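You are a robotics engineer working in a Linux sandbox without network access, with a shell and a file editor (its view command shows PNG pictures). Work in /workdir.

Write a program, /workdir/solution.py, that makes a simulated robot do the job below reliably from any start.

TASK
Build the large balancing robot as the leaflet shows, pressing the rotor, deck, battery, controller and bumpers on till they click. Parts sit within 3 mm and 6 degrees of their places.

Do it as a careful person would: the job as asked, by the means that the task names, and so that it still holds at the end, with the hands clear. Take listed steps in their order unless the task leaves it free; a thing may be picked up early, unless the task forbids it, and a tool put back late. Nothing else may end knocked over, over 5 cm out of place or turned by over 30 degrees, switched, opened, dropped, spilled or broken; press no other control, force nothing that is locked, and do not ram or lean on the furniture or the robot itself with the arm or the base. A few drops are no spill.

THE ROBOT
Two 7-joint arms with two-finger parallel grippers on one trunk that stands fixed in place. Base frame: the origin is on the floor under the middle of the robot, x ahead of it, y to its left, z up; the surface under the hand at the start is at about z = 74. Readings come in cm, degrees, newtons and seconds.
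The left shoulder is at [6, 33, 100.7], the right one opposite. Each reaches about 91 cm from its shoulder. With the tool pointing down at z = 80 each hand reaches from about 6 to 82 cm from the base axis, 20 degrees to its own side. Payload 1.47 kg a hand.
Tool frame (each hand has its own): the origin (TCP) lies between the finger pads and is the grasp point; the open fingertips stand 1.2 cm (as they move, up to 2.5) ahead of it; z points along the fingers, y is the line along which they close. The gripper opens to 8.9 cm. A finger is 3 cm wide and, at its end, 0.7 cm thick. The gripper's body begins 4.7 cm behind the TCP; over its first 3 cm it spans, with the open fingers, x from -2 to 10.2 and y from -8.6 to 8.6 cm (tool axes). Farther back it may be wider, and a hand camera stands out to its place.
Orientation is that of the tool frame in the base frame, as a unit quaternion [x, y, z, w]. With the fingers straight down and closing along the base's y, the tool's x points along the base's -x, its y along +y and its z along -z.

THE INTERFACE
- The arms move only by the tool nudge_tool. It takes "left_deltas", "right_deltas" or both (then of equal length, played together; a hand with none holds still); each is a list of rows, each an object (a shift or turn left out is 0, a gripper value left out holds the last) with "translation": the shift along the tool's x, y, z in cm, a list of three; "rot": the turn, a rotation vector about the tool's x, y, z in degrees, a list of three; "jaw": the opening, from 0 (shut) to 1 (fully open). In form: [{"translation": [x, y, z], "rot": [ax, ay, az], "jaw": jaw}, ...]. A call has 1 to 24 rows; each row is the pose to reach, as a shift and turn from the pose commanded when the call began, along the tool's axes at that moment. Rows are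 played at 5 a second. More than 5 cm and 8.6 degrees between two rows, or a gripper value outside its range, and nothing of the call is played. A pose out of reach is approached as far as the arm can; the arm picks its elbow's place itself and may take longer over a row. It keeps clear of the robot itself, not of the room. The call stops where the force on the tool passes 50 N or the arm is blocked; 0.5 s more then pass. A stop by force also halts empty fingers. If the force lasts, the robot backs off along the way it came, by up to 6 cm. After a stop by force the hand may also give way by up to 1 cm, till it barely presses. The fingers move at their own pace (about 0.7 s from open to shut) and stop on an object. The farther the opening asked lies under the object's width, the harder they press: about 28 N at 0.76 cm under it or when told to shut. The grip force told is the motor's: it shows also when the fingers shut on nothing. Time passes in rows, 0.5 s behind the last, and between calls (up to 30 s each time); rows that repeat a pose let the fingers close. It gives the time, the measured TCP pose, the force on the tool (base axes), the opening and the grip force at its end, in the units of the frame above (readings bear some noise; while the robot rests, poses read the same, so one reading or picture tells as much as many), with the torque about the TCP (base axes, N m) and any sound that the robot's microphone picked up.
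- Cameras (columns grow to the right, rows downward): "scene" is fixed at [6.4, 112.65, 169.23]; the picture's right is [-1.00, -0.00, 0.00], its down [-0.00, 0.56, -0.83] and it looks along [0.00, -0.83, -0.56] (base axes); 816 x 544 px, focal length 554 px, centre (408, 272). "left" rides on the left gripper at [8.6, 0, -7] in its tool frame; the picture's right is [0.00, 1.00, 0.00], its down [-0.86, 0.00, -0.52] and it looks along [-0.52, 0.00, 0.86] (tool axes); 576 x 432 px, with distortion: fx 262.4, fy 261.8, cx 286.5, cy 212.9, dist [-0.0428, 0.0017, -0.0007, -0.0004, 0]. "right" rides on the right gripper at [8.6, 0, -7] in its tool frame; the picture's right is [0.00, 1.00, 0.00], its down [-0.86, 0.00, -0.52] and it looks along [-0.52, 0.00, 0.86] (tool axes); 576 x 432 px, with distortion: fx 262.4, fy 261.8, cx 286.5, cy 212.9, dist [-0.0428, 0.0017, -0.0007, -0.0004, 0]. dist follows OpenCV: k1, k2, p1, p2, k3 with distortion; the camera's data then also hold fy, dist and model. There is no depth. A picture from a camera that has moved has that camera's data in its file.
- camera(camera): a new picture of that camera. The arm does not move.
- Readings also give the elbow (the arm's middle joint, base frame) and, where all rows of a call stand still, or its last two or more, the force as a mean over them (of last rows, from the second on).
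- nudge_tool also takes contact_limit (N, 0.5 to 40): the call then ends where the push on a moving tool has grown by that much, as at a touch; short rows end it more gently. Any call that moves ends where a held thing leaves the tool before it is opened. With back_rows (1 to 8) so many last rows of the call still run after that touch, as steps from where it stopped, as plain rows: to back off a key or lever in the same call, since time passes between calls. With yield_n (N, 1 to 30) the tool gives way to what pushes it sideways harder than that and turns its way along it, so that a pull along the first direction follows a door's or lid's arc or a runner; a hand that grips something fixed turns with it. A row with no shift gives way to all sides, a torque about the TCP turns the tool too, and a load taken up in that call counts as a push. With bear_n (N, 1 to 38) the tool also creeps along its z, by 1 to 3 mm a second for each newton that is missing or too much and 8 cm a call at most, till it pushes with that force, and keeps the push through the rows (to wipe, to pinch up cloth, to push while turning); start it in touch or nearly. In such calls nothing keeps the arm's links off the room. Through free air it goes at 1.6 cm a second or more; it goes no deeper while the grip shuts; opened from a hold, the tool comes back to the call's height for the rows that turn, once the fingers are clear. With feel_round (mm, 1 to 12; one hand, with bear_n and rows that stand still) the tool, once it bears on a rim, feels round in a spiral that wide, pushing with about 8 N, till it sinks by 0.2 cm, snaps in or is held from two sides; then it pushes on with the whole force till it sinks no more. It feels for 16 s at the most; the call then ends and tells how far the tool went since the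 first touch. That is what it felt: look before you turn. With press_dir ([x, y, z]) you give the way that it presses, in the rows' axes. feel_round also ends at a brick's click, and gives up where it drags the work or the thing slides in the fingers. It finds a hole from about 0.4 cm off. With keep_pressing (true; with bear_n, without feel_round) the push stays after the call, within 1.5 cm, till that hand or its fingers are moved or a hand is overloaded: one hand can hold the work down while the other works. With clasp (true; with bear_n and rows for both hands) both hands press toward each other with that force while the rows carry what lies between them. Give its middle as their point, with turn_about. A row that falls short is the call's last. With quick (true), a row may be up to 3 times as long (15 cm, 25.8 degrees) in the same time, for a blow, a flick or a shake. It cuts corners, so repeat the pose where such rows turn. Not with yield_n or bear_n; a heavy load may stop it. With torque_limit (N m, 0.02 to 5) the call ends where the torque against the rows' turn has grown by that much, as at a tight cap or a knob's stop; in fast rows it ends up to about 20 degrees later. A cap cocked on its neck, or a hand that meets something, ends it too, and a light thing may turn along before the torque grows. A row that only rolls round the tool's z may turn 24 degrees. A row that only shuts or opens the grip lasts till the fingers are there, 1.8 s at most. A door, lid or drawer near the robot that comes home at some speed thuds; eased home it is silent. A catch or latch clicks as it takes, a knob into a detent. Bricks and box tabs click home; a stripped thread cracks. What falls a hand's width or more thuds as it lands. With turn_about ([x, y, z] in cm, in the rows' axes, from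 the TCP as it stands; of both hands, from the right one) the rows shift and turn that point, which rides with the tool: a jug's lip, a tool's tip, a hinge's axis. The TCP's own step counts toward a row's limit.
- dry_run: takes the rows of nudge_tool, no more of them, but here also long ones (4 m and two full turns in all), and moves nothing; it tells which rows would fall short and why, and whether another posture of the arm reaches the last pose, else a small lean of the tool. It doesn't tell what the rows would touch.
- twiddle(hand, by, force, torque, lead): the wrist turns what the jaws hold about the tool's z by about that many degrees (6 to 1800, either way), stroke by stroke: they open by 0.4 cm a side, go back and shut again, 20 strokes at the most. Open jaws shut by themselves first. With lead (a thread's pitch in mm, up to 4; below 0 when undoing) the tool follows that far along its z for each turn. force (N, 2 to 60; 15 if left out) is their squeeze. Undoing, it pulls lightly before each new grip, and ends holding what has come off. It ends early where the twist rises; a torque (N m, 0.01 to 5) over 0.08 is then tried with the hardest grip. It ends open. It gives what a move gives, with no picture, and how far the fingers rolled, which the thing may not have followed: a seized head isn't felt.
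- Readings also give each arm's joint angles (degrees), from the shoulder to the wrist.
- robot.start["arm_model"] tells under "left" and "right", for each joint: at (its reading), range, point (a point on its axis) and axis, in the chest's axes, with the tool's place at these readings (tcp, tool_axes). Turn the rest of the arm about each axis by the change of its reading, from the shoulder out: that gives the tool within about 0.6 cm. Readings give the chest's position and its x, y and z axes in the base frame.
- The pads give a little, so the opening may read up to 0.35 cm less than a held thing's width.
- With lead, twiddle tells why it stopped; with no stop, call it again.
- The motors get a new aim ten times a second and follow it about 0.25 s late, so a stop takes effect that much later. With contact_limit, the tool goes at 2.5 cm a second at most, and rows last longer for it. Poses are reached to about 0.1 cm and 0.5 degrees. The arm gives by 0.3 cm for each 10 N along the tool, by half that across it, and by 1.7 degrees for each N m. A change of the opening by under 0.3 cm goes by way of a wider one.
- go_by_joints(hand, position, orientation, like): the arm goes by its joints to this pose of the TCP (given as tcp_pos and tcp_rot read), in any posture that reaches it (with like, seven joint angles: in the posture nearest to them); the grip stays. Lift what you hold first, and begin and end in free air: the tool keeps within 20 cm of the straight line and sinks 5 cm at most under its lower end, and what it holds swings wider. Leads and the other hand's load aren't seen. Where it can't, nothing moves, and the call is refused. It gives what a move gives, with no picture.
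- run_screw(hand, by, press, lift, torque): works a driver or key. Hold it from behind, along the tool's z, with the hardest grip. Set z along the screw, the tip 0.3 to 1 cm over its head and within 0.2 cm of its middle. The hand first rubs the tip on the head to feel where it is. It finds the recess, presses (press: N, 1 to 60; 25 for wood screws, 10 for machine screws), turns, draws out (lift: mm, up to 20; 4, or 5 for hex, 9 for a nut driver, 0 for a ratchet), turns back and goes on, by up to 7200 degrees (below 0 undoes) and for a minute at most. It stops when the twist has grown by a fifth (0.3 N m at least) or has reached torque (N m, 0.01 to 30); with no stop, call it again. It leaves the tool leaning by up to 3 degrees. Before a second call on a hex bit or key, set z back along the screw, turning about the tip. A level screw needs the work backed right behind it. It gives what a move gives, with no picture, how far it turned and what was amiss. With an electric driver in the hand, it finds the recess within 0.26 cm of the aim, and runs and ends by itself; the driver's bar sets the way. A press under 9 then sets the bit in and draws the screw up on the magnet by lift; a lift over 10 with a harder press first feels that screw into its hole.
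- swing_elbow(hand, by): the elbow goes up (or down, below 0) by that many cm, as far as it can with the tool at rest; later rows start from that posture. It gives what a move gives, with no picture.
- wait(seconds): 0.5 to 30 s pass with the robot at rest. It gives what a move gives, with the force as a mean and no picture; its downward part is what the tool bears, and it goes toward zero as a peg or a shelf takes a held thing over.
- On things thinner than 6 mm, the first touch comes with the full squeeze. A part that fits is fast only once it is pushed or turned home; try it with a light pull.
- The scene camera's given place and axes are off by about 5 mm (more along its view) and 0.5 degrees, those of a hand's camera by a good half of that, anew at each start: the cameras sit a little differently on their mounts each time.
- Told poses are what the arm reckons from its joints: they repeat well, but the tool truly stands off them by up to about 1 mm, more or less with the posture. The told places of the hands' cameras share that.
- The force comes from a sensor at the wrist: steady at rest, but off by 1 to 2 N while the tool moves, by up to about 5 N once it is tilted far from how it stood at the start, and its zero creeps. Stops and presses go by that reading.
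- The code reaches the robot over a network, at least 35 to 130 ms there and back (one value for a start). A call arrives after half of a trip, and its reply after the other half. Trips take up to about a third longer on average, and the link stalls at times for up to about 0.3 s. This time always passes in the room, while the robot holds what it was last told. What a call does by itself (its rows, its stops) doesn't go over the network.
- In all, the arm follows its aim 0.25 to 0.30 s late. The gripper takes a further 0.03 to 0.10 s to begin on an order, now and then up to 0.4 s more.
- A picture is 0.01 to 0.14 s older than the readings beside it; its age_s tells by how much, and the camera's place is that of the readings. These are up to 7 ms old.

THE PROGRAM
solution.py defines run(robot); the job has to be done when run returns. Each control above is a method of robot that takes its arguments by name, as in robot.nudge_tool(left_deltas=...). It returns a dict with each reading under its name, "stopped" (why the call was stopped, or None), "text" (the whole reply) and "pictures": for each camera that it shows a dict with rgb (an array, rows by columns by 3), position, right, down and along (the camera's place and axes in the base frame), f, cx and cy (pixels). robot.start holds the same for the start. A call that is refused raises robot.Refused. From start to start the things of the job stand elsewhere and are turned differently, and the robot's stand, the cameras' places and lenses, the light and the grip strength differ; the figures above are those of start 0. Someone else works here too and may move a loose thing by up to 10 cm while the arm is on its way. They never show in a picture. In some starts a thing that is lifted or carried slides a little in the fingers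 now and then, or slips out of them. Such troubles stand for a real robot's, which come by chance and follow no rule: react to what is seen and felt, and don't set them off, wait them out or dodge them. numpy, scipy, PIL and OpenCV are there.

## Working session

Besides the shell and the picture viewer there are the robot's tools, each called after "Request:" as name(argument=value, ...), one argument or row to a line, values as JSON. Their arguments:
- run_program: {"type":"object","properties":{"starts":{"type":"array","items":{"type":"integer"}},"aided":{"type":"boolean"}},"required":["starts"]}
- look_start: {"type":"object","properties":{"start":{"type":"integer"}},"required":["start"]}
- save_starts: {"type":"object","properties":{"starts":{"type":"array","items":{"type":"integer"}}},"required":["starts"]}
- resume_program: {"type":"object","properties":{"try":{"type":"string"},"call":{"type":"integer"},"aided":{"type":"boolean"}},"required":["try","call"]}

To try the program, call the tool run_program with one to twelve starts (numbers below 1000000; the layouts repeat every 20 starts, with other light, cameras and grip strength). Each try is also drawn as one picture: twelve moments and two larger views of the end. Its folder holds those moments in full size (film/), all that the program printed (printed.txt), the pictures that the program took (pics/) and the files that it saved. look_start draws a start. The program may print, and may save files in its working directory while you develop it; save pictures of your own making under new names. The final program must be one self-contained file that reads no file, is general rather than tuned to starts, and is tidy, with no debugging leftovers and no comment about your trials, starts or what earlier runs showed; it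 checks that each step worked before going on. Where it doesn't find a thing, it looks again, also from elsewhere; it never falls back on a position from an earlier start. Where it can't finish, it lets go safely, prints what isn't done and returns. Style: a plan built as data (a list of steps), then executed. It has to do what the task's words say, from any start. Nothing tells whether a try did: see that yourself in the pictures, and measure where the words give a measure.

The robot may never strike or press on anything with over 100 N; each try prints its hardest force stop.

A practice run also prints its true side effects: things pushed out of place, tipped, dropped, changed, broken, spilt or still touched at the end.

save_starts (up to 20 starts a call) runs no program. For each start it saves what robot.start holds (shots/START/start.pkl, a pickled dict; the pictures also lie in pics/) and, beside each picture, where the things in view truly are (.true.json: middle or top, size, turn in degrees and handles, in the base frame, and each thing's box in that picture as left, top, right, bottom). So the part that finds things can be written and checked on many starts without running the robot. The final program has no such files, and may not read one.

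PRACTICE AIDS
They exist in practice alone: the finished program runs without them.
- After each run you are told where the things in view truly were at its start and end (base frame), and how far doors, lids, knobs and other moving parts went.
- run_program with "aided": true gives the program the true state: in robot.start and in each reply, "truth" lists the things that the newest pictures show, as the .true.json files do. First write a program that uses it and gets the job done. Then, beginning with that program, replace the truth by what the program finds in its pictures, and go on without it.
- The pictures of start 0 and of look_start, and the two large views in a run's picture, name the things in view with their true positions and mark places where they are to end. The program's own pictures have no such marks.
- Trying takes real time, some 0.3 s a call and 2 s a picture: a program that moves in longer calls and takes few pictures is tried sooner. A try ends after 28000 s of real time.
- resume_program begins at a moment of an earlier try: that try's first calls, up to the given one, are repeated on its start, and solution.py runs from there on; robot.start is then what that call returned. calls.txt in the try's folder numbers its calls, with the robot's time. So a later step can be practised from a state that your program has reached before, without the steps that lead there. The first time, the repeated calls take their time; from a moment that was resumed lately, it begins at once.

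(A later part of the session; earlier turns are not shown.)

```bash
cd /workdir && ls && wc -l src/*.py && cat src/a_geom.py src/b_models.py src/f_plan.py
```

```text
dev
mkdev.sh
mkinj.sh
pics
runs
shots
solution.py
src
src_old_1515
src_old_1900
start0
v
  234 src/a_geom.py
  126 src/b_models.py
  216 src/c_vision.py
  121 src/d_find.py
  123 src/d_stray.py
  202 src/e_arm.py
   86 src/f_plan.py
  203 src/g_bench.py
  293 src/h_choose.py
  294 src/i_build.py
   14 src/z_main.py
 1912 total
"""Builds the large balancing robot as its leaflet shows.

Every part is found and measured with the hand cameras, by fitting a model of it to the edges in
the pictures. The job is the list PLAN; each step is picked, aligned, pushed home and checked.
Lengths are in cm, angles in degrees and forces in newtons.
"""
import contextlib
import functools
import itertools
import re
from collections import Counter
from dataclasses import dataclass, replace

import cv2
import numpy as np
from scipy.ndimage import gaussian_filter1d
from scipy.spatial.distance import cdist
from scipy.spatial.transform import Rotation

TABLE_Z = 74.0
EPS = 1e-9


# ---------------------------------------------------------------- poses

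def pose(x=0.0, y=0.0, z=0.0, yaw=0.0, pitch=0.0, roll=0.0):
    T = np.eye(4)
    T[:3, :3] = Rotation.from_euler('ZYX', [yaw, pitch, roll], degrees=True).as_matrix()
    T[:3, 3] = x, y, z
    return T


def twist(v):
    """The pose of a shift v[:3] and a rotation vector v[3:] (degrees)."""
    T = np.eye(4)
    T[:3, :3] = Rotation.from_rotvec(v[3:], degrees=True).as_matrix()
    T[:3, 3] = v[:3]
    return T


def untwist(T):
    return np.r_[T[:3, 3], Rotation.from_matrix(T[:3, :3]).as_rotvec(degrees=True)]


def inv(T):
    out = np.eye(4)
    out[:3, :3] = T[:3, :3].T
    out[:3, 3] = -T[:3, :3].T @ T[:3, 3]
    return out


def apply(T, points):
    return np.asarray(points, float) @ T[:3, :3].T + T[:3, 3]


def yaw_of(T):
    return float(np.degrees(np.arctan2(T[1, 0], T[0, 0])))


def wrap(angle, period=360.0):
    return (angle + period / 2) % period - period / 2


def raised(T, dz):
    return pose(z=dz) @ T


def unit(v):
    return v / (np.linalg.norm(v, axis=-1, keepdims=True) + EPS)


def about(point, change):
    """A change of pose, made about a point instead of the origin."""
    return pose(*point) @ change @ pose(*np.negative(point))


def turn_onto(a, b):
    """The shortest turn that brings direction a onto direction b."""
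    return twist(np.r_[0, 0, 0, Rotation.align_vectors([b], [a])[0].as_rotvec(degrees=True)])


def ranked(options):
    """The options that can be done, each a tuple led by its cost, the cheapest first."""
    return sorted((option for option in options if option[0] < np.inf), key=lambda option: option[0])


# ---------------------------------------------------------------- solids

# name: (R, G, B) in a balanced picture, and the spread of log brightness, redness and blueness
COLOURS = {
    'table': ((75, 112, 88), (0.5, 0.08, 0.07)), 'white': ((168, 175, 167), (0.25, 0.07, 0.06)),
    'grey': ((122, 124, 116), (0.6, 0.08, 0.08)), 'steel': ((112, 115, 103), (0.5, 0.12, 0.12)),
    'black': ((32, 33, 29), (0.6, 0.13, 0.13)), 'brass': ((112, 90, 22), (0.8, 0.14, 0.35)),
    'orange': ((155, 90, 32), (0.6, 0.13, 0.25)), 'blue': ((36, 66, 108), (0.6, 0.25, 0.2)),
    'board': ((33, 82, 42), (0.5, 0.3, 0.18)), 'wood': ((115, 97, 64), (0.5, 0.08, 0.1)),
    'red': ((173, 55, 45), (0.5, 0.3, 0.2)), 'pale': ((160, 158, 136), (0.4, 0.07, 0.07)),
    'teal': ((42, 112, 94), (0.5, 0.2, 0.1)), 'unsure': ((0, 0, 0), (1, 1, 1)),
}
COLOUR_ID = {name: i for i, name in enumerate(COLOURS)}
PALETTE, SPREAD = (np.array(column, float) for column in zip(*COLOURS.values()))


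class Solid:
    """A convex prism: an anticlockwise outline drawn up from z0 to z1, then moved by `frame`."""

    def __init__(self, outline, z0, z1, colour, frame=np.eye(4)):
        outline = np.asarray(outline, float)
        low = np.c_[outline, np.full(len(outline), z0)]
        high = np.c_[outline, np.full(len(outline), z1)]
        along = np.roll(low, -1, 0) - low
        normals = np.r_[unit(np.cross(along, [0, 0, 1])), [[0, 0, -1], [0, 0, 1]]]
        self.normals = normals @ frame[:3, :3].T
        self.offsets = np.sum(self.normals * apply(frame, np.r_[low, low[:1], high[:1]]), 1)
        low, high = apply(frame, low), apply(frame, high)
        self.edges = [*zip(low, np.roll(low, -1, 0)), *zip(high, np.roll(high, -1, 0)),
                      *zip(low, high)]
        self.corners = np.r_[low, high]
        self.centre = self.corners.mean(0)
        self.radius = np.linalg.norm(self.corners - self.centre, axis=1).max()
        self.colour = COLOUR_ID[colour]

    def hit(self, origin, rays):
        """How far along each ray the solid is met (inf where it is missed)."""
        slope = rays @ self.normals.T
        gap = self.offsets - self.normals @ origin
        t = gap / np.where(np.abs(slope) < EPS, EPS, slope)
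        enter = np.where(slope < 0, t, -np.inf).max(1)
        leave = np.where(slope >= 0, t, np.inf).min(1)
        return np.where((enter < leave) & (enter > 0), enter, np.inf)

    def distance(self, points):
        """A lower bound of each point's distance from the solid."""
        return (points @ self.normals.T - self.offsets).max(1)


def box(x, y, size_x, size_y, z0, z1, colour, frame=np.eye(4)):
    corners = np.array([[-1, -1], [1, -1], [1, 1], [-1, 1]]) * [size_x / 2, size_y / 2]
    return Solid(corners + [x, y], z0, z1, colour, frame)


def disc(x, y, diameter, z0, z1, colour, frame=np.eye(4)):
    sides = 10 if diameter < 1 else 20 if diameter < 4 else 36
    angles = np.arange(sides) * 2 * np.pi / sides
    radius = diameter / (1 + np.cos(np.pi / sides))
    return Solid(radius * np.c_[np.cos(angles), np.sin(angles)] + [x, y], z0, z1, colour, frame)


def footprint(points):
    """The room above the ground that these points span."""
    return Solid(cv2.convexHull(np.float32(points[:, :2]))[:, 0], 0, 200, 'unsure')


class Shape:
    """A union of solids, with points spread along their edges."""

    def __init__(self, solids, spacing=0.15):
        self.solids = solids
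        points, tangents = [], []
        for a, b in itertools.chain(*(solid.edges for solid in solids)):
            count = int(round(np.linalg.norm(b - a) / spacing))
            points += [a + (b - a) * (k + 0.5) / count for k in range(count)]
            tangents += [unit(b - a)] * count
        self.points, self.tangents = np.array(points), np.array(tangents)
        self.spacing = spacing
        self.corners = np.concatenate([solid.corners for solid in solids])
        self.outline = np.r_[self.corners, self.points[::max(1, int(0.6 / spacing))]]
        self.centres = np.array([solid.centre for solid in solids])
        self.radii = np.array([solid.radius for solid in solids])
        self.low, self.high = self.corners.min(0), self.corners.max(0)
        self.middle = (self.low + self.high) / 2
        self.radius = np.linalg.norm(self.corners - self.middle, axis=1).max()

    def distance(self, points):
        return np.min([solid.distance(points) for solid in self.solids], 0)


@dataclass(eq=False)
class Thing:
    kind: str
    shape: Shape
    pose: np.ndarray
    base: 'Thing' = None         # the rack or floor plate that it stands on
    origin: np.ndarray = None    # the pose from which it was last picked up

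    def outline(self):
        return apply(self.pose, self.shape.outline)

    def middle(self):
        return apply(self.pose, self.shape.middle)

    def tilt(self):
        return float(np.degrees(np.arccos(np.clip(self.pose[2, 2], -1, 1))))

    def is_tall(self):
        return self.shape.high[2] > 2.5

    def lowest(self):
        return apply(self.pose, self.shape.corners)[:, 2].min()


def move(things, change):
    for thing in things:
        thing.pose = twist(untwist(change @ thing.pose))


def gap(a, b):
    """The room between two things, or a lower bound of it; below 0 where they overlap."""
    room = 5.0
    if np.linalg.norm(a.middle() - b.middle()) > a.shape.radius + b.shape.radius + room:
        return room
    for one, other in ((a, b), (b, a)):
        points = apply(inv(other.pose) @ one.pose, one.shape.outline)
        points = points[np.all((points > other.shape.low - room) & (points < other.shape.high + room), 1)]
        if len(points):
            room = min(room, other.shape.distance(points).min())
    return room


def cast(things, origin, rays):
    """Distance and colour of what each unit ray meets first; the table lies behind all."""
    depth = np.full(len(rays), np.inf)
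    colour = np.full(len(rays), COLOUR_ID['table'])
    for thing in things:
        start, local = apply(inv(thing.pose), origin), rays @ thing.pose[:3, :3]
        towards = thing.shape.centres - start
        squared = np.sum(towards ** 2, 1) - thing.shape.radii ** 2
        near = local @ towards.T > np.where(squared > 0, np.sqrt(np.abs(squared)), -np.inf)
        for k in np.flatnonzero(near.any(0)):
            solid, rows = thing.shape.solids[k], np.flatnonzero(near[:, k])
            t = solid.hit(start, local[rows])
            closer = t < depth[rows]
            depth[rows[closer]], colour[rows[closer]] = t[closer], solid.colour
    return depth, colour


# ---------------------------------------------------------------- the parts

SIDE = 14.6
ROD_AT = 6.5
CORNERS = [(-ROD_AT, -ROD_AT), (ROD_AT, -ROD_AT), (ROD_AT, ROD_AT), (-ROD_AT, ROD_AT)]
STANDOFFS = [(-1.4, 4.1), (1.4, 4.1), (-2.0, -3.9), (2.0, -3.9)]
FLOOR_TOP = 1.58
POST_LENGTH = 12.1
POST_PINS, FACE_SLOTS = (-6.9, -2.3, 2.3, 6.9), (-8.4, -2.8, 2.8, 8.4)
UPRIGHT = pose(z=POST_LENGTH / 2, roll=90)


def crossed_frame(side, bar, brace, hub, z0, z1, colour, frame=np.eye(4)):
    """A square frame with two diagonal braces and a square hub."""
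    bars = [box(0, (side - bar) / 2, side, bar, z0, z1, colour, frame @ pose(yaw=yaw))
            for yaw in (0, 90, 180, 270)]
    braces = [box(0, 0, (side - bar) * 2 ** 0.5, brace, z0, z1, colour, frame @ pose(yaw=yaw))
              for yaw in (45, -45)]
    return bars + braces + [box(0, 0, hub, hub, z0, z1, colour, frame)]


def walls(x, y, size_x, size_y, thickness, z0, z1, colour):
    return [solid for s in (-0.5, 0.5) for solid in (
        box(x + s * (size_x - thickness), y, thickness, size_y, z0, z1, colour),
        box(x, y + s * (size_y - thickness), size_x, thickness, z0, z1, colour))]


def floor_solids():
    top = FLOOR_TOP
    solids = [box(0, 0, SIDE, SIDE, top - 0.06, top, 'white'), box(0, 0, SIDE - 0.1, SIDE - 0.1, 1.35, top - 0.06, 'table'),
              box(0, 7.06, 10.4, 0.52, top - 0.05, top + 0.01, 'blue'),
              box(7.06, 0, 0.52, 10.4, top - 0.05, top + 0.01, 'blue'),
              disc(0, 0, 3.58, top, 2.4, 'black'), disc(0, 0, 0.5, 2.4, 4.0, 'unsure')]
    for x, y in CORNERS:
        solids += [disc(x, y, 2.2, 0, 1.35, 'unsure'), disc(x, y, 0.5, top, 15.0, 'unsure'),
                   box(x, y, 1.7, 1.7, top - 0.01, top + 0.02, 'unsure')]
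    for x, y in STANDOFFS:
        solids += [disc(x, y, 0.6, top, 4.8, 'brass'), disc(x, y, 0.4, 4.8, 5.6, 'unsure')]
    return solids


def deck_solids():
    return [box(0, 0, 5.62, 9.15, 0, 0.4, 'orange'), *walls(0, 1.95, 3.95, 2.55, 0.2, 0.4, 1.55, 'orange'),
            box(0, 1.95, 1.9, 0.7, 0.39, 0.45, 'black'), box(0, -1.22, 2.57, 0.88, 0.4, 1.25, 'black'),
            box(0, -2.73, 3.78, 0.88, 0.4, 1.25, 'black')]


def controller_solids():
    return [box(0, 0, 4.2, 2.6, 0.85, 1.02, 'board'), box(0, 0.75, 2.1, 0.48, 0, 0.85, 'black'),
            box(0, -0.75, 3.38, 0.48, 0, 0.85, 'black'), box(-0.75, 0, 1.9, 1.08, 1.02, 1.35, 'grey'),
            disc(1.2, 0, 0.8, 1.02, 2.02, 'black')]


def post_solids():
    return [box(0, 0, 0.8, 0.8, 0, POST_LENGTH, 'black')] + [
        box(x, y, 0.57, 0.57, 0, POST_LENGTH, 'black') for x in (-0.5, 0.5) for y in (-0.5, 0.5)]


def face_solids(colour):
    return crossed_frame(POST_LENGTH - 0.02, 1.2, 1.4, 3.6, -0.15, 0.15, colour, UPRIGHT)


SHAPES = {
    'floor': Shape(floor_solids()),
    'rotor': Shape([disc(0, 0, 7.57, 0, 0.45, 'brass'), disc(0, 0, 2.0, 0.45, 1.47, 'brass'),
                    disc(0, 0, 0.52, 1.46, 1.48, 'black')]),
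    'deck': Shape(deck_solids()),
    'battery': Shape([box(0, 0, 3.3, 1.95, 0, 6.3, 'black'), box(0, 0, 3.2, 1.96, 3.9, 5.2, 'teal')]),
    'controller': Shape(controller_solids(), 0.1),
    'post': Shape(post_solids()),
    'drive face': Shape(face_solids('blue') + [disc(0, 0, 7.55, 1.05, 1.48, 'brass', UPRIGHT),
                                               disc(0, 0, 3.5, 0.15, 1.05, 'black', UPRIGHT)]),
    'plain face': Shape(face_solids('steel')),
    'top': Shape(crossed_frame(SIDE, 1.62, 1.42, 3.63, 0.27, 0.3, 'grey')
                 + [disc(0, 0, 2.5, 0.3, 1.62, 'black'), disc(0, 0, 1.55, 1.62, 1.82, 'red')]),
    'bumper': Shape([disc(0, 0, 2.19, 0, 1.0, 'grey'), disc(0, 0, 1.98, 1.0, 1.22, 'grey'),
                     disc(0, 0, 1.2, 1.22, 1.42, 'grey')], 0.1),
    'post rack': Shape([box(0, 0, 4.95, 18.0, 0, 1.4, 'wood')]
                       + [disc(0, y, 0.45, 1.4, 3.9, 'unsure') for y in POST_PINS]),
    'face rack': Shape([box(0, 0, 13.2, 21.0, 0, 1.2, 'wood')]
                       + [box(x, y + side, 2.0, 0.5, 1.2, 3.3, 'unsure')
                          for x in (-5.4, 5.4) for y in FACE_SLOTS for side in (-0.45, 0.45)]),
    'leaflet': Shape([box(0, 14.85, 42, 29.7, -0.3, 0, 'pale', pose(z=0.3, roll=60)),
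                      box(0, 10.5, 42, 20, 0, 0.3, 'unsure'), box(0, 15.5, 42, 1, 0, 25, 'unsure')], 0.4),
    'shoulder': Shape([disc(0, 0, 15, 0, 34, 'unsure')], 1.0),
}
RACKED = {
    'post rack': [('post', pose(0, y, 1.4)) for y in POST_PINS],
    'face rack': [('drive face' if y > 0 else 'plain face', pose(0, y, 1.2)) for y in FACE_SLOTS],
}


def unpacked(kind):
    """A thing of this kind, facing the robot, and what stands in it."""
    first = Thing(kind, SHAPES[kind], pose(z=TABLE_Z, yaw=-90))
    return [first] + [Thing(part, SHAPES[part], first.pose @ T, first) for part, T in RACKED.get(kind, [])]


def tip_reach(width):
    """How far the fingertips stand ahead of the TCP: the fingers swing on 5.5 cm links."""
    return float(np.sqrt(5.5 ** 2 - (width / 2 - 0.94) ** 2) - 3.0)


@functools.cache
def hand_mask(width, margin=0.12):
    """What of the gripper hides things from its camera at this opening, in the tool frame."""
    tip = tip_reach(width)
    solids = [box(0.6, 0, 5.6, 10.6, -9, -4.55, 'unsure')]
    for side in (-1, 1):
        solids += [box(0, side * (width / 2 + 0.3), 3 + 2 * margin, 0.6 + 2 * margin, tip - 3.7, tip + margin, 'unsure'),
                   box(0, side * (width / 2 + 0.7), 2.6, 1.5, tip - 5, tip - 0.8, 'unsure'),
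                   box(0, side * (width / 4 + 3.2), 3.0, 6.4, -5, tip - 3.4, 'unsure')]
    return Shape(solids, 2.0)


@functools.cache
def hand_body(width):
    """The room that the gripper and its camera take at this opening, drawn on far up the arm."""
    solids = [box(0, 0, 7.2, 10.8, -30, -4.7, 'unsure'), box(7.3, 0, 7.8, 3.0, -30, -6.1, 'unsure'),
              box(-4.6, 0, 3.0, 3.2, -30, -7.9, 'unsure')]
    for yaw in (0, 180):
        frame = pose(yaw=yaw) @ pose(y=width / 2, z=tip_reach(width), yaw=90, roll=-90)
        solids += [Solid([(0, 0), (0.6, 0), (1.2, 1), (1.2, 3.4), (0, 3.4)], -1.5, 1.5, 'unsure', frame),
                   Solid([(0, 3.4), (1.6, 3.4), (5.2, 5.6), (5.2, 30), (0, 30)], -1.5, 1.5, 'unsure', frame)]
    return Shape(solids, 0.6)


# ---------------------------------------------------------------- the plan

@dataclass(frozen=True)
class Handling:
    """How a kind of part is gripped, in its own frame, and how it goes onto the assembly."""
    spot: tuple            # x and y of the grip, and the height of the fingertips
    widths: dict           # its width between the fingers, by the tool's yaw
    turns: int = 360       # the yaw after which it is the same again
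    tumbles: int = 360     # the same for a turn about its y
    entry: float = 0.0     # how far above its seat it first meets the assembly
    clicks: bool = False
    edge_on: bool = False  # the camera of the hand that holds it sees only its edge


ROUND = 30


def all_round(width):
    return dict.fromkeys(range(0, 360, ROUND), width)


HANDLING = {
    'floor': Handling((0, 0, FLOOR_TOP + 0.1), {90: 3.58, 270: 3.58}),
    'rotor': Handling((0, 0, 0.55), all_round(2.0), ROUND, entry=1.35, clicks=True),
    'deck': Handling((0, 1.6, 0.5), {90: 3.95, 270: 3.95}, entry=1.2, clicks=True),
    'battery': Handling((0, 0, 3.6), {0: 2.0, 90: 3.4, 180: 2.0, 270: 3.4}, 180, entry=1.1, clicks=True),
    'controller': Handling((0, 0, 0.3), {90: 4.2, 270: 4.2}, entry=0.65, clicks=True),
    'post': Handling((0, 0, 7.8), dict.fromkeys((0, 90, 180, 270), 1.6), 90, 180, entry=13.45),
    'drive face': Handling((0, 0, 10.1), {0: 0.3, 180: 0.3}, 360, 90, entry=12.1, edge_on=True),
    'plain face': Handling((0, 0, 8.5), {0: 0.3, 180: 0.3}, 180, 90, entry=12.1, edge_on=True),
    'top': Handling((0, 0, 0.42), all_round(2.5), 90, entry=1.35),
    'bumper': Handling((0, 0, 0.15), all_round(2.19), ROUND, entry=1.05, clicks=True),
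}

# Where else a part that has fallen over can be pinched: a point, the axis of closing and the width.
X, Y, Z = np.eye(3)
DIAMETERS = [pose(yaw=yaw)[:3, 0] for yaw in range(0, 180, ROUND)]
FACE_PINCHES = [(apply(about((0, 0, POST_LENGTH / 2), pose(pitch=turn)), point), axis, width)
                for turn in (0, 90, 180, 270)
                for point, axis, width in (((0, 0, 0.6), X if turn % 180 else Z, 1.2), ((0, 0, 0.6), Y, 0.3),
                                           ((5.2, 0, 0.9), Y, 0.3))]
PINCHES = {
    'rotor': [((0, 0, 0.22), axis, 7.57) for axis in DIAMETERS] + [
        ((0, 0, 0.22) + side * axis, Z, 0.45) for axis in DIAMETERS for side in (-3.1, 3.1)],
    'deck': [((0, y, 0.2), X, 5.62) for y in (-3.5, 0, 3.5)] + [((0, 1.95, 1.0), Y, 2.55), ((0, -1.97, 0.9), Y, 2.39)] + [
        ((x, y, 0.2), Z, 0.4) for x in (-2.0, 2.0) for y in (-4.1, 4.1)],
    'battery': [((0, 0, z), axis, width) for z in (0.7, 3.15, 5.6) for axis, width in ((X, 3.4), (Y, 2.0))] + [
        ((0, 0, 3.15), Z, 6.3)],
    'controller': [((0, 0, 0.93), X, 4.2), ((0, 0, 0.93), Y, 2.6)],
    'post': [((0, 0, z), axis, 1.6) for z in (0.8, 2.5, 4.5, 7.6, 9.6, 11.3) for axis in (X, Y)],
    'drive face': FACE_PINCHES + [((0, -1.27, POST_LENGTH / 2), axis, 7.55) for axis in (X, Z)],
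    'plain face': FACE_PINCHES,
    'top': [(side * axis + 0.15 * Z, axis, 1.62) for side in (-6.49, 6.49) for axis in (X, Y)],
    'bumper': [((0, 0, 0.5), axis, 2.19) for axis in DIAMETERS],
}


@dataclass(eq=False)
class Step:
    """A part and its seat in the frame of the floor plate, whose front is towards -y."""
    kind: str
    seat: np.ndarray


# Steps of the same kind may be done in any order.
DECK_Z, TOP_Z = 4.8, FLOOR_TOP + POST_LENGTH
PLAN = [
    Step('rotor', pose(0, 0, 2.68)),
    Step('deck', pose(0, 0.04, DECK_Z)),
    Step('battery', pose(0, 2.0, DECK_Z + 0.5)),
    Step('controller', pose(0, -1.94, DECK_Z + 0.58)),
    *(Step('post', pose(x, y, FLOOR_TOP)) for x, y in CORNERS),
    Step('drive face', pose(0, ROD_AT, FLOOR_TOP)),
    Step('drive face', pose(ROD_AT, 0, FLOOR_TOP, -90)),
    Step('plain face', pose(0, -ROD_AT, FLOOR_TOP)),
    Step('plain face', pose(-ROD_AT, 0, FLOOR_TOP, 90)),
    Step('top', pose(0, 0, TOP_Z)),
    *(Step('bumper', pose(x, y, TOP_Z + 0.3)) for x, y in CORNERS),
]


def tumbles(kind):
    """The turns end over end, in its own frame, after which a part is the same again."""
    return [about((0, 0, SHAPES[kind].middle[2]), pose(pitch=angle)) for angle in range(0, 360, HANDLING[kind].tumbles)]
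```

```bash
cd /workdir && cat src/h_choose.py
```

```text
# ---------------------------------------------------------------- choosing hand and grip

PICK_OPENING, PINCH_OPENING, RELEASE_OPENING = 1.6, 1.0, 0.8
MOST_LEAN, MOST_SEATING_LEAN = 62, 30
MEETING = (44, 0, 108)
RODS = np.c_[CORNERS, np.zeros(4)]
PILLARS = [Thing('shoulder', SHAPES['shoulder'], pose(x, y, TABLE_Z)) for x, y, _ in SHOULDERS.values()]


@dataclass(eq=False)
class Grip:
    arm: Arm
    part: Thing
    tool: np.ndarray     # the tool's pose in the part's frame
    width: float
    opening: float = PICK_OPENING

    def hand(self, where):
        """The open hand, with the part at `where`."""
        return self.arm.hand(where @ self.tool, self.width + self.opening)

    def depth(self):
        """How far the part reaches in past the fingertips."""
        return tip_reach(self.width) - apply(inv(self.tool), self.part.shape.corners)[:, 2].min()


@dataclass
class Move:
    """A grip, and where its part is to go: onto the assembly, to the other hand or onto the table."""
    grip: Grip
    goal: np.ndarray       # in the floor plate's frame if there is a step, else in the base frame
    step: Step = None
    taker: Grip = None


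def grip_in_use(arm):
    return Grip(arm, arm.load, inv(arm.hold), arm.held_width, RELEASE_OPENING)


def grips(arms, part, leans=(0,)):
    """The grips from above, with which a part is seated if they do not lean."""
    x, y, z = HANDLING[part.kind].spot
    found = []
    for arm, (yaw, width), lean in itertools.product(arms, HANDLING[part.kind].widths.items(), leans):
        tips = tool_pose(x, y, z + 1.5 * abs(np.sin(np.radians(lean))), yaw, lean)
        found.append(Grip(arm, part, backed(tips, tip_reach(width)), width))
    return found


def pinches(arms, part):
    """Other grips on a part, as it lies, that keep the fingers above the table."""
    found = []
    for (point, axis, width), yaw, pitch in itertools.product(PINCHES[part.kind], (0, 180), range(-60, 61, 15)):
        closing = part.pose[:3, :3] @ axis
        tips = tool_pose(0, 0, 0, np.degrees(np.arctan2(-closing[0], closing[1])))
        tips = pose(*apply(part.pose, point)) @ turn_onto(tips[:3, 1], closing) @ tips @ pose(yaw=yaw, pitch=pitch)
        tips = tips @ pose(x=1.1 * tips[2, 0])
        if lean_of(tips) < MOST_LEAN:
            room = (tips[2, 3] - TABLE_Z - np.abs(tips[2, :2]) @ [1.5, width / 2 + 1.1]) / -tips[2, 2]
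            for depth in {min(depth, room) for depth in (0.4, 1.2) if room > 0.12}:
                tool = inv(part.pose) @ backed(tips, tip_reach(width) - depth)
                found += [Grip(arm, part, tool, width, PINCH_OPENING) for arm in arms]
    return [grip for grip in found if gap(grip.hand(part.pose), part) > 0.2]


def fingertip_holds(arms, part):
    """The ways to set the shut fingers on top of a part."""
    points = np.unique(apply(part.pose, [point for point, _, _ in PINCHES[part.kind]]).round(2), axis=0)
    found = []
    for x, y, _ in points:
        top = 200 - min(cast([part], [x, y, 200] + 0.5 * side, -Z[None])[0][0] for side in (X, -X, Y, -Y))
        for yaw, lean in itertools.product(range(0, 360, 30), (0, -20, 20, -40, 40) if top > TABLE_Z else ()):
            tips = tool_pose(x, y, top, yaw, lean)
            tool = inv(part.pose) @ tips @ pose(x=1.5 * np.sign(tips[2, 0]) * bool(lean), z=-tip_reach(0))
            found += [Grip(arm, part, tool, 0, 0) for arm in arms]
    return [grip for grip in found if gap(grip.hand(part.pose), part) > -0.15]


def awkwardness(grip, where, obstacles):
    """How bad it is to work with this grip on its part at `where`; inf if it cannot be done."""
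    arm, tool, part = grip.arm, where @ grip.tool, replace(grip.part, pose=where)
    above = raised(tool, max(2, CLEAR_Z - part.lowest()))
    if lean_of(tool) > MOST_LEAN or not (arm.reaches(tool) and arm.reaches(above)):
        return np.inf
    hand = grip.hand(where)
    room = min(gap(hand, other) for other in obstacles + PILLARS)
    if room < 0.15 or hand.lowest() < TABLE_Z - 0.1:
        return np.inf
    eye = apply(tool, CAMERA_MOUNT[:3, 3])
    sight = apply(where, [0, 0, 0.5]) - eye
    hidden = cast(obstacles, eye, unit(sight)[None])[0][0] < np.linalg.norm(sight) - 2
    across = max(0, np.sign(arm.shoulder[1]) * -arm.heading(tool) - 50) / 5
    return (1 / room + hidden + across + (arm.roll(tool) / 150) ** 4 + max(0, arm.stretch(above) - 55) / 5
            + lean_of(tool) / 6)


def hand_clear(grip, where):
    """The part's pose on the table, or as little above it as the hand needs."""
    return raised(where, np.clip(TABLE_Z - grip.hand(where).lowest(), 0, 1.2))


def standing(grip, xy, yaw):
    return hand_clear(grip, pose(*xy, TABLE_Z, yaw))


class Planner(Bench):
    """Works out the next move from how things stand."""

    def pickups(self, choice, also=()):
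        return ranked((awkwardness(grip, grip.part.pose, [*self.without(grip.part), *also]), grip) for grip in choice)

    def held(self):
        """The grip that a hand has already, as a pickup that costs nothing."""
        return [(0, grip_in_use(arm)) for arm in self.arms if arm.load]

    def openness(self, things):
        """For each cell of the grid, how far it is from the table's edge and from these things."""
        free = covered(self.table.corners)
        for thing in things:
            free &= ~covered(thing.outline(), 3.0 * thing.is_tall())
        return cv2.distanceTransform(np.uint8(free), cv2.DIST_L2, 5) * CELL

    def free_spots(self, part, arms, also=()):
        """A few places on the table with room for a part, in reach of these arms and near the assembly."""
        room = self.openness([*self.without(part), *also]) - np.hypot(*part.shape.corners.T[:2]).max()
        merit = np.minimum(room, 4) - np.linalg.norm(GRID - self.floor.pose[:2, 3], axis=-1) / 20
        usable = np.all([room > 0.5, *(np.abs(arm.distance(GRID) - 45) < 17 for arm in arms)], 0)
        spots = []
        while usable.any() and len(spots) < 6:
            spots.append(GRID[usable][merit[usable].argmax()])
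            usable &= np.linalg.norm(GRID - spots[-1], axis=-1) > 4
        return spots

    def to_seat(self, grip, steps, known):
        """The moves that seat a part with this grip; `known` keeps the costs already worked out."""
        grip = replace(grip, opening=RELEASE_OPENING)
        for step, yaw in itertools.product(steps, range(0, 360, HANDLING[grip.part.kind].turns)):
            seat = step.seat @ pose(yaw=yaw)
            key = grip.arm, grip.width, *(seat @ grip.tool).round(2).flat
            if key not in known:
                known[key] = awkwardness(grip, self.floor.pose @ seat, self.without(grip.part))
            if lean_of(seat @ grip.tool) < MOST_SEATING_LEAN:
                yield known[key], Move(grip, seat, step)

    def to_table(self, grip, seatings, spots):
        """The moves to a spot from which the part can be taken with one of the grips that seat it."""
        others = self.without(grip.part)
        for xy in [] if HANDLING[grip.part.kind].edge_on else spots:
            options = []
            for where in (standing(grip, xy, yaw) for yaw in range(0, 360, 30)):
                if (cost := awkwardness(grip, where, others)) < np.inf:
                    onward = [more + awkwardness(taker, where, others) for more, taker in seatings]
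                    options.append((cost + min(onward), Move(grip, where)))
            if ranked(options):
                return options
        return []

    def to_partner(self, grip, seating_cost):
        """The moves by which the other hand takes the part in the air, with a grip from its top."""
        giver, hand = grip.arm, grip.hand(np.eye(4))
        towards = unit(giver.partner.shoulder - giver.shoulder)
        for tumble, plain in itertools.product(tumbles(grip.part.kind), grips([giver.partner], grip.part)):
            taker = replace(plain, tool=tumble @ plain.tool)
            if (room := gap(hand, taker.hand(np.eye(4)))) < 0.25:
                continue
            onward = min(seating_cost(plain), 15) + 1 / room + (1 - tumble[2, 2])
            upright = turn_onto(grip.tool[:3, 2] - taker.tool[:3, 2], towards)
            for turn in range(0, 360, 15):
                where = pose(pitch=turn) @ upright
                where = pose(*(MEETING - apply(where, grip.part.shape.middle))) @ where
                poses = [(one.arm, backed(where @ one.tool, back)) for one in (grip, taker) for back in (0, 18)]
                if all(arm.reaches(T) and lean_of(T) < 95 for arm, T in poses):
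                    yield onward + sum((arm.roll(T) / 150) ** 4 + lean_of(T) / 90 for arm, T in poses), Move(
                        grip, where, taker=taker)

    def to_clearing(self, grip, spots):
        """The moves that lay a part down in the open, as nearly upright as this grip allows."""
        part, others = grip.part, self.without(grip.part)
        for xy, yaw, lean in itertools.product(spots[:2], range(0, 360, 45), (-50, 0, 50)):
            lying = replace(part, pose=resting(part.shape, tool_pose(0, 0, 0, yaw, lean) @ inv(grip.tool)))
            size = np.abs(lying.pose[2, :3]) @ (part.shape.high - part.shape.low)
            if size < 1.9 * np.min(part.shape.high - part.shape.low) and lying.tilt() < part.tilt() + 30:
                where = hand_clear(grip, pose(*(xy - lying.middle()[:2])) @ lying.pose)
                yield awkwardness(grip, where, others) + lying.tilt() / 5, Move(grip, where)

    def to_open(self, part):
        """The best move that draws a hemmed-in part towards open ground; None if there is none."""
        others, outline, goals = self.without(part), part.outline(), []
        openness = np.minimum(self.openness(others), 5)
        lie = cv2.minAreaRect(np.float32(outline[:, :2]))[2]
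        for yaw in lie + np.arange(0, 360, 22.5):
            for length in range(1, 13):
                shift = length * pose(yaw=yaw)[:3, 0]
                trial = replace(part, pose=pose(*shift + 0.2 * Z) @ part.pose)
                if min(gap(trial, other) for other in others) < -0.15 or self.table.distance(outline + shift).max() > -2:
                    break
                if length % 3 == 0:
                    cells = np.round(((outline + shift)[:, :2] - GRID[0, 0]) / CELL).astype(int)
                    goals.append((length / 12 - openness[tuple(cells.T)].mean(), shift))
        holds = self.pickups(fingertip_holds(self.arms, part))
        for (_, shift), (_, grip) in itertools.product(ranked(goals), holds[:40]):
            if all(awkwardness(grip, pose(*share * shift) @ part.pose, others) < np.inf for share in (1, 0.66, 0.33)):
                return Move(grip, pose(*shift) @ part.pose)
        return None

    def choose_for(self, part, steps):
        """The best move that seats this part, or else brings it nearer to that; None if there is none."""
        known = {}

        def seating_cost(grip):
            return min((cost for cost, _ in self.to_seat(grip, steps, known)), default=np.inf)

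        def best(starts, way):
            onward = ((cost, ranked(way(grip))) for cost, grip in starts)
            options = ((cost + moves[0][0], moves[0][1]) for cost, moves in onward if moves)
            return next((move for _, move in ranked(itertools.islice(options, 12))), None)

        held = self.held()
        if move := best(held or self.pickups(grips(self.arms, part)), lambda grip: self.to_seat(grip, steps, known)):
            return move
        seatings = ranked((seating_cost(grip), grip) for grip in grips(self.arms, part))[:4]
        if not seatings:
            return None
        starts = held or self.pickups(grips(self.arms, part, (0, -12, 12, -24, 24)) + pinches(self.arms, part))
        spots = self.free_spots(part, self.arms)
        ways = [(starts[:30], lambda grip: self.to_table(grip, seatings, spots)),
                (starts, lambda grip: self.to_partner(grip, seating_cost))]
        ways = ways[::1 if part.tilt() < 45 else -1] + [(starts, lambda grip: self.to_clearing(grip, spots))]
        return next(filter(None, itertools.starmap(best, ways)), None)

    def choose(self, steps, parts):
        """The next move towards one of these steps: with the part in work, else the easiest to pick up."""
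        def order(part):
            return part.origin is None, min([np.inf] + [cost for cost, _ in self.pickups(grips(self.arms, part))])

        parts = [grip.part for _, grip in self.held()] or sorted(parts, key=order)
        moves = itertools.chain((self.choose_for(part, steps) for part in parts),
                                (self.to_open(part) for part in parts if not self.holder()))
        if move := next(filter(None, moves), None):
            return move
        raise Unfinished(f'no hand can bring a {steps[0].kind} to its seat')

    def floor_shift(self):
        """The least shift that brings the rods within reach of the racks' arm, and the loose parts in its way."""
        rack = next(thing for thing in self.scene if thing.kind == 'face rack')
        arm = min(self.arms, key=lambda arm: arm.distance(rack.pose[:2, 3]))
        reach = WRIST_ASIDE + np.sqrt(ARM_SPAN ** 2 - (CLEAR_Z + POST_LENGTH + WRIST_BEHIND - arm.shoulder[2]) ** 2)
        rods, plate = apply(self.floor.pose, RODS), apply(self.floor.pose, 1.17 * RODS)
        if arm.distance(rods[:, :2]).max() < reach:
            return np.zeros(3), []
        others = [(other, other.outline()) for other in self.without(self.floor) if not other.base]
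        options = []
        for shift in np.mgrid[-25:25.0, -25:25.0, :1].reshape(3, -1).T:
            if arm.distance((rods + shift)[:, :2]).max() < reach - 2.5 and self.table.distance(plate + shift).max() < 0:
                there, swept = footprint(plate + shift), footprint(np.r_[plate, plate + shift])
                in_way = [other for other, points in others
                          if there.distance(points).min() < (2.5 if other.kind in HANDLING else 0.7)
                          or (other.is_tall() and swept.distance(points).min() < 0.2)]
                if all(other.kind in HANDLING for other in in_way):
                    options.append((np.linalg.norm(shift) + 6 * len(in_way), shift, in_way))
        if not options:
            raise Unfinished('the floor plate cannot be brought within reach')
        return ranked(options)[0][1:]

    def make_room(self):
        """The next move towards a floor plate within reach that will hem no part in; None if there is none."""
        shift, in_way = self.floor_shift()
        goal = at_height(pose(*shift) @ self.floor.pose, TABLE_Z)
        built = [Thing(step.kind, SHAPES[step.kind], goal @ step.seat) for step in PLAN]
        hemmed_in = [part for part in self.scene if part.kind == PLAN[-1].kind
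                     and not self.pickups(grips(self.arms, part), built)]
        parts = in_way or ([self.floor] if shift.any() else hemmed_in)
        for _, grip in self.held() or self.pickups([grip for part in parts for grip in grips(self.arms, part)]):
            part = grip.part
            places = [standing(grip, xy, yaw_of(part.pose)) for xy in self.free_spots(part, [grip.arm], built)]
            for where in [goal] if part is self.floor else places:
                if awkwardness(grip, where, self.without(part)) < np.inf:
                    return Move(grip, where)
        return None

    def watching_poses(self, arm, hover):
        """Poses from which the other hand's camera sees from the side what this arm holds at `hover`."""
        watcher, hand, options = arm.partner, arm.hand(raised(hover, -POST_LENGTH)), []
        for yaw, lean in itertools.product(range(0, 360, 10), (20, 32)):
            T = tool_pose(0, 0, 0, yaw, lean)
            T = pose(*(apply(hover, arm.hold[:3, 3]) - apply(T @ CAMERA_MOUNT, [0, 0, 32]))) @ T
            facing = abs(np.sin(np.radians(yaw - yaw_of(hover))))
            if facing > 0.6 and watcher.reaches(T):
                if min(gap(watcher.hand(T, FULL_WIDTH), other) for other in [*self.scene, hand]) > 3.5:
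                    options.append((watcher.stretch(T) / 20 - facing + (watcher.roll(T) / 150) ** 4, T))
        return [T for _, T in ranked(options)]
```

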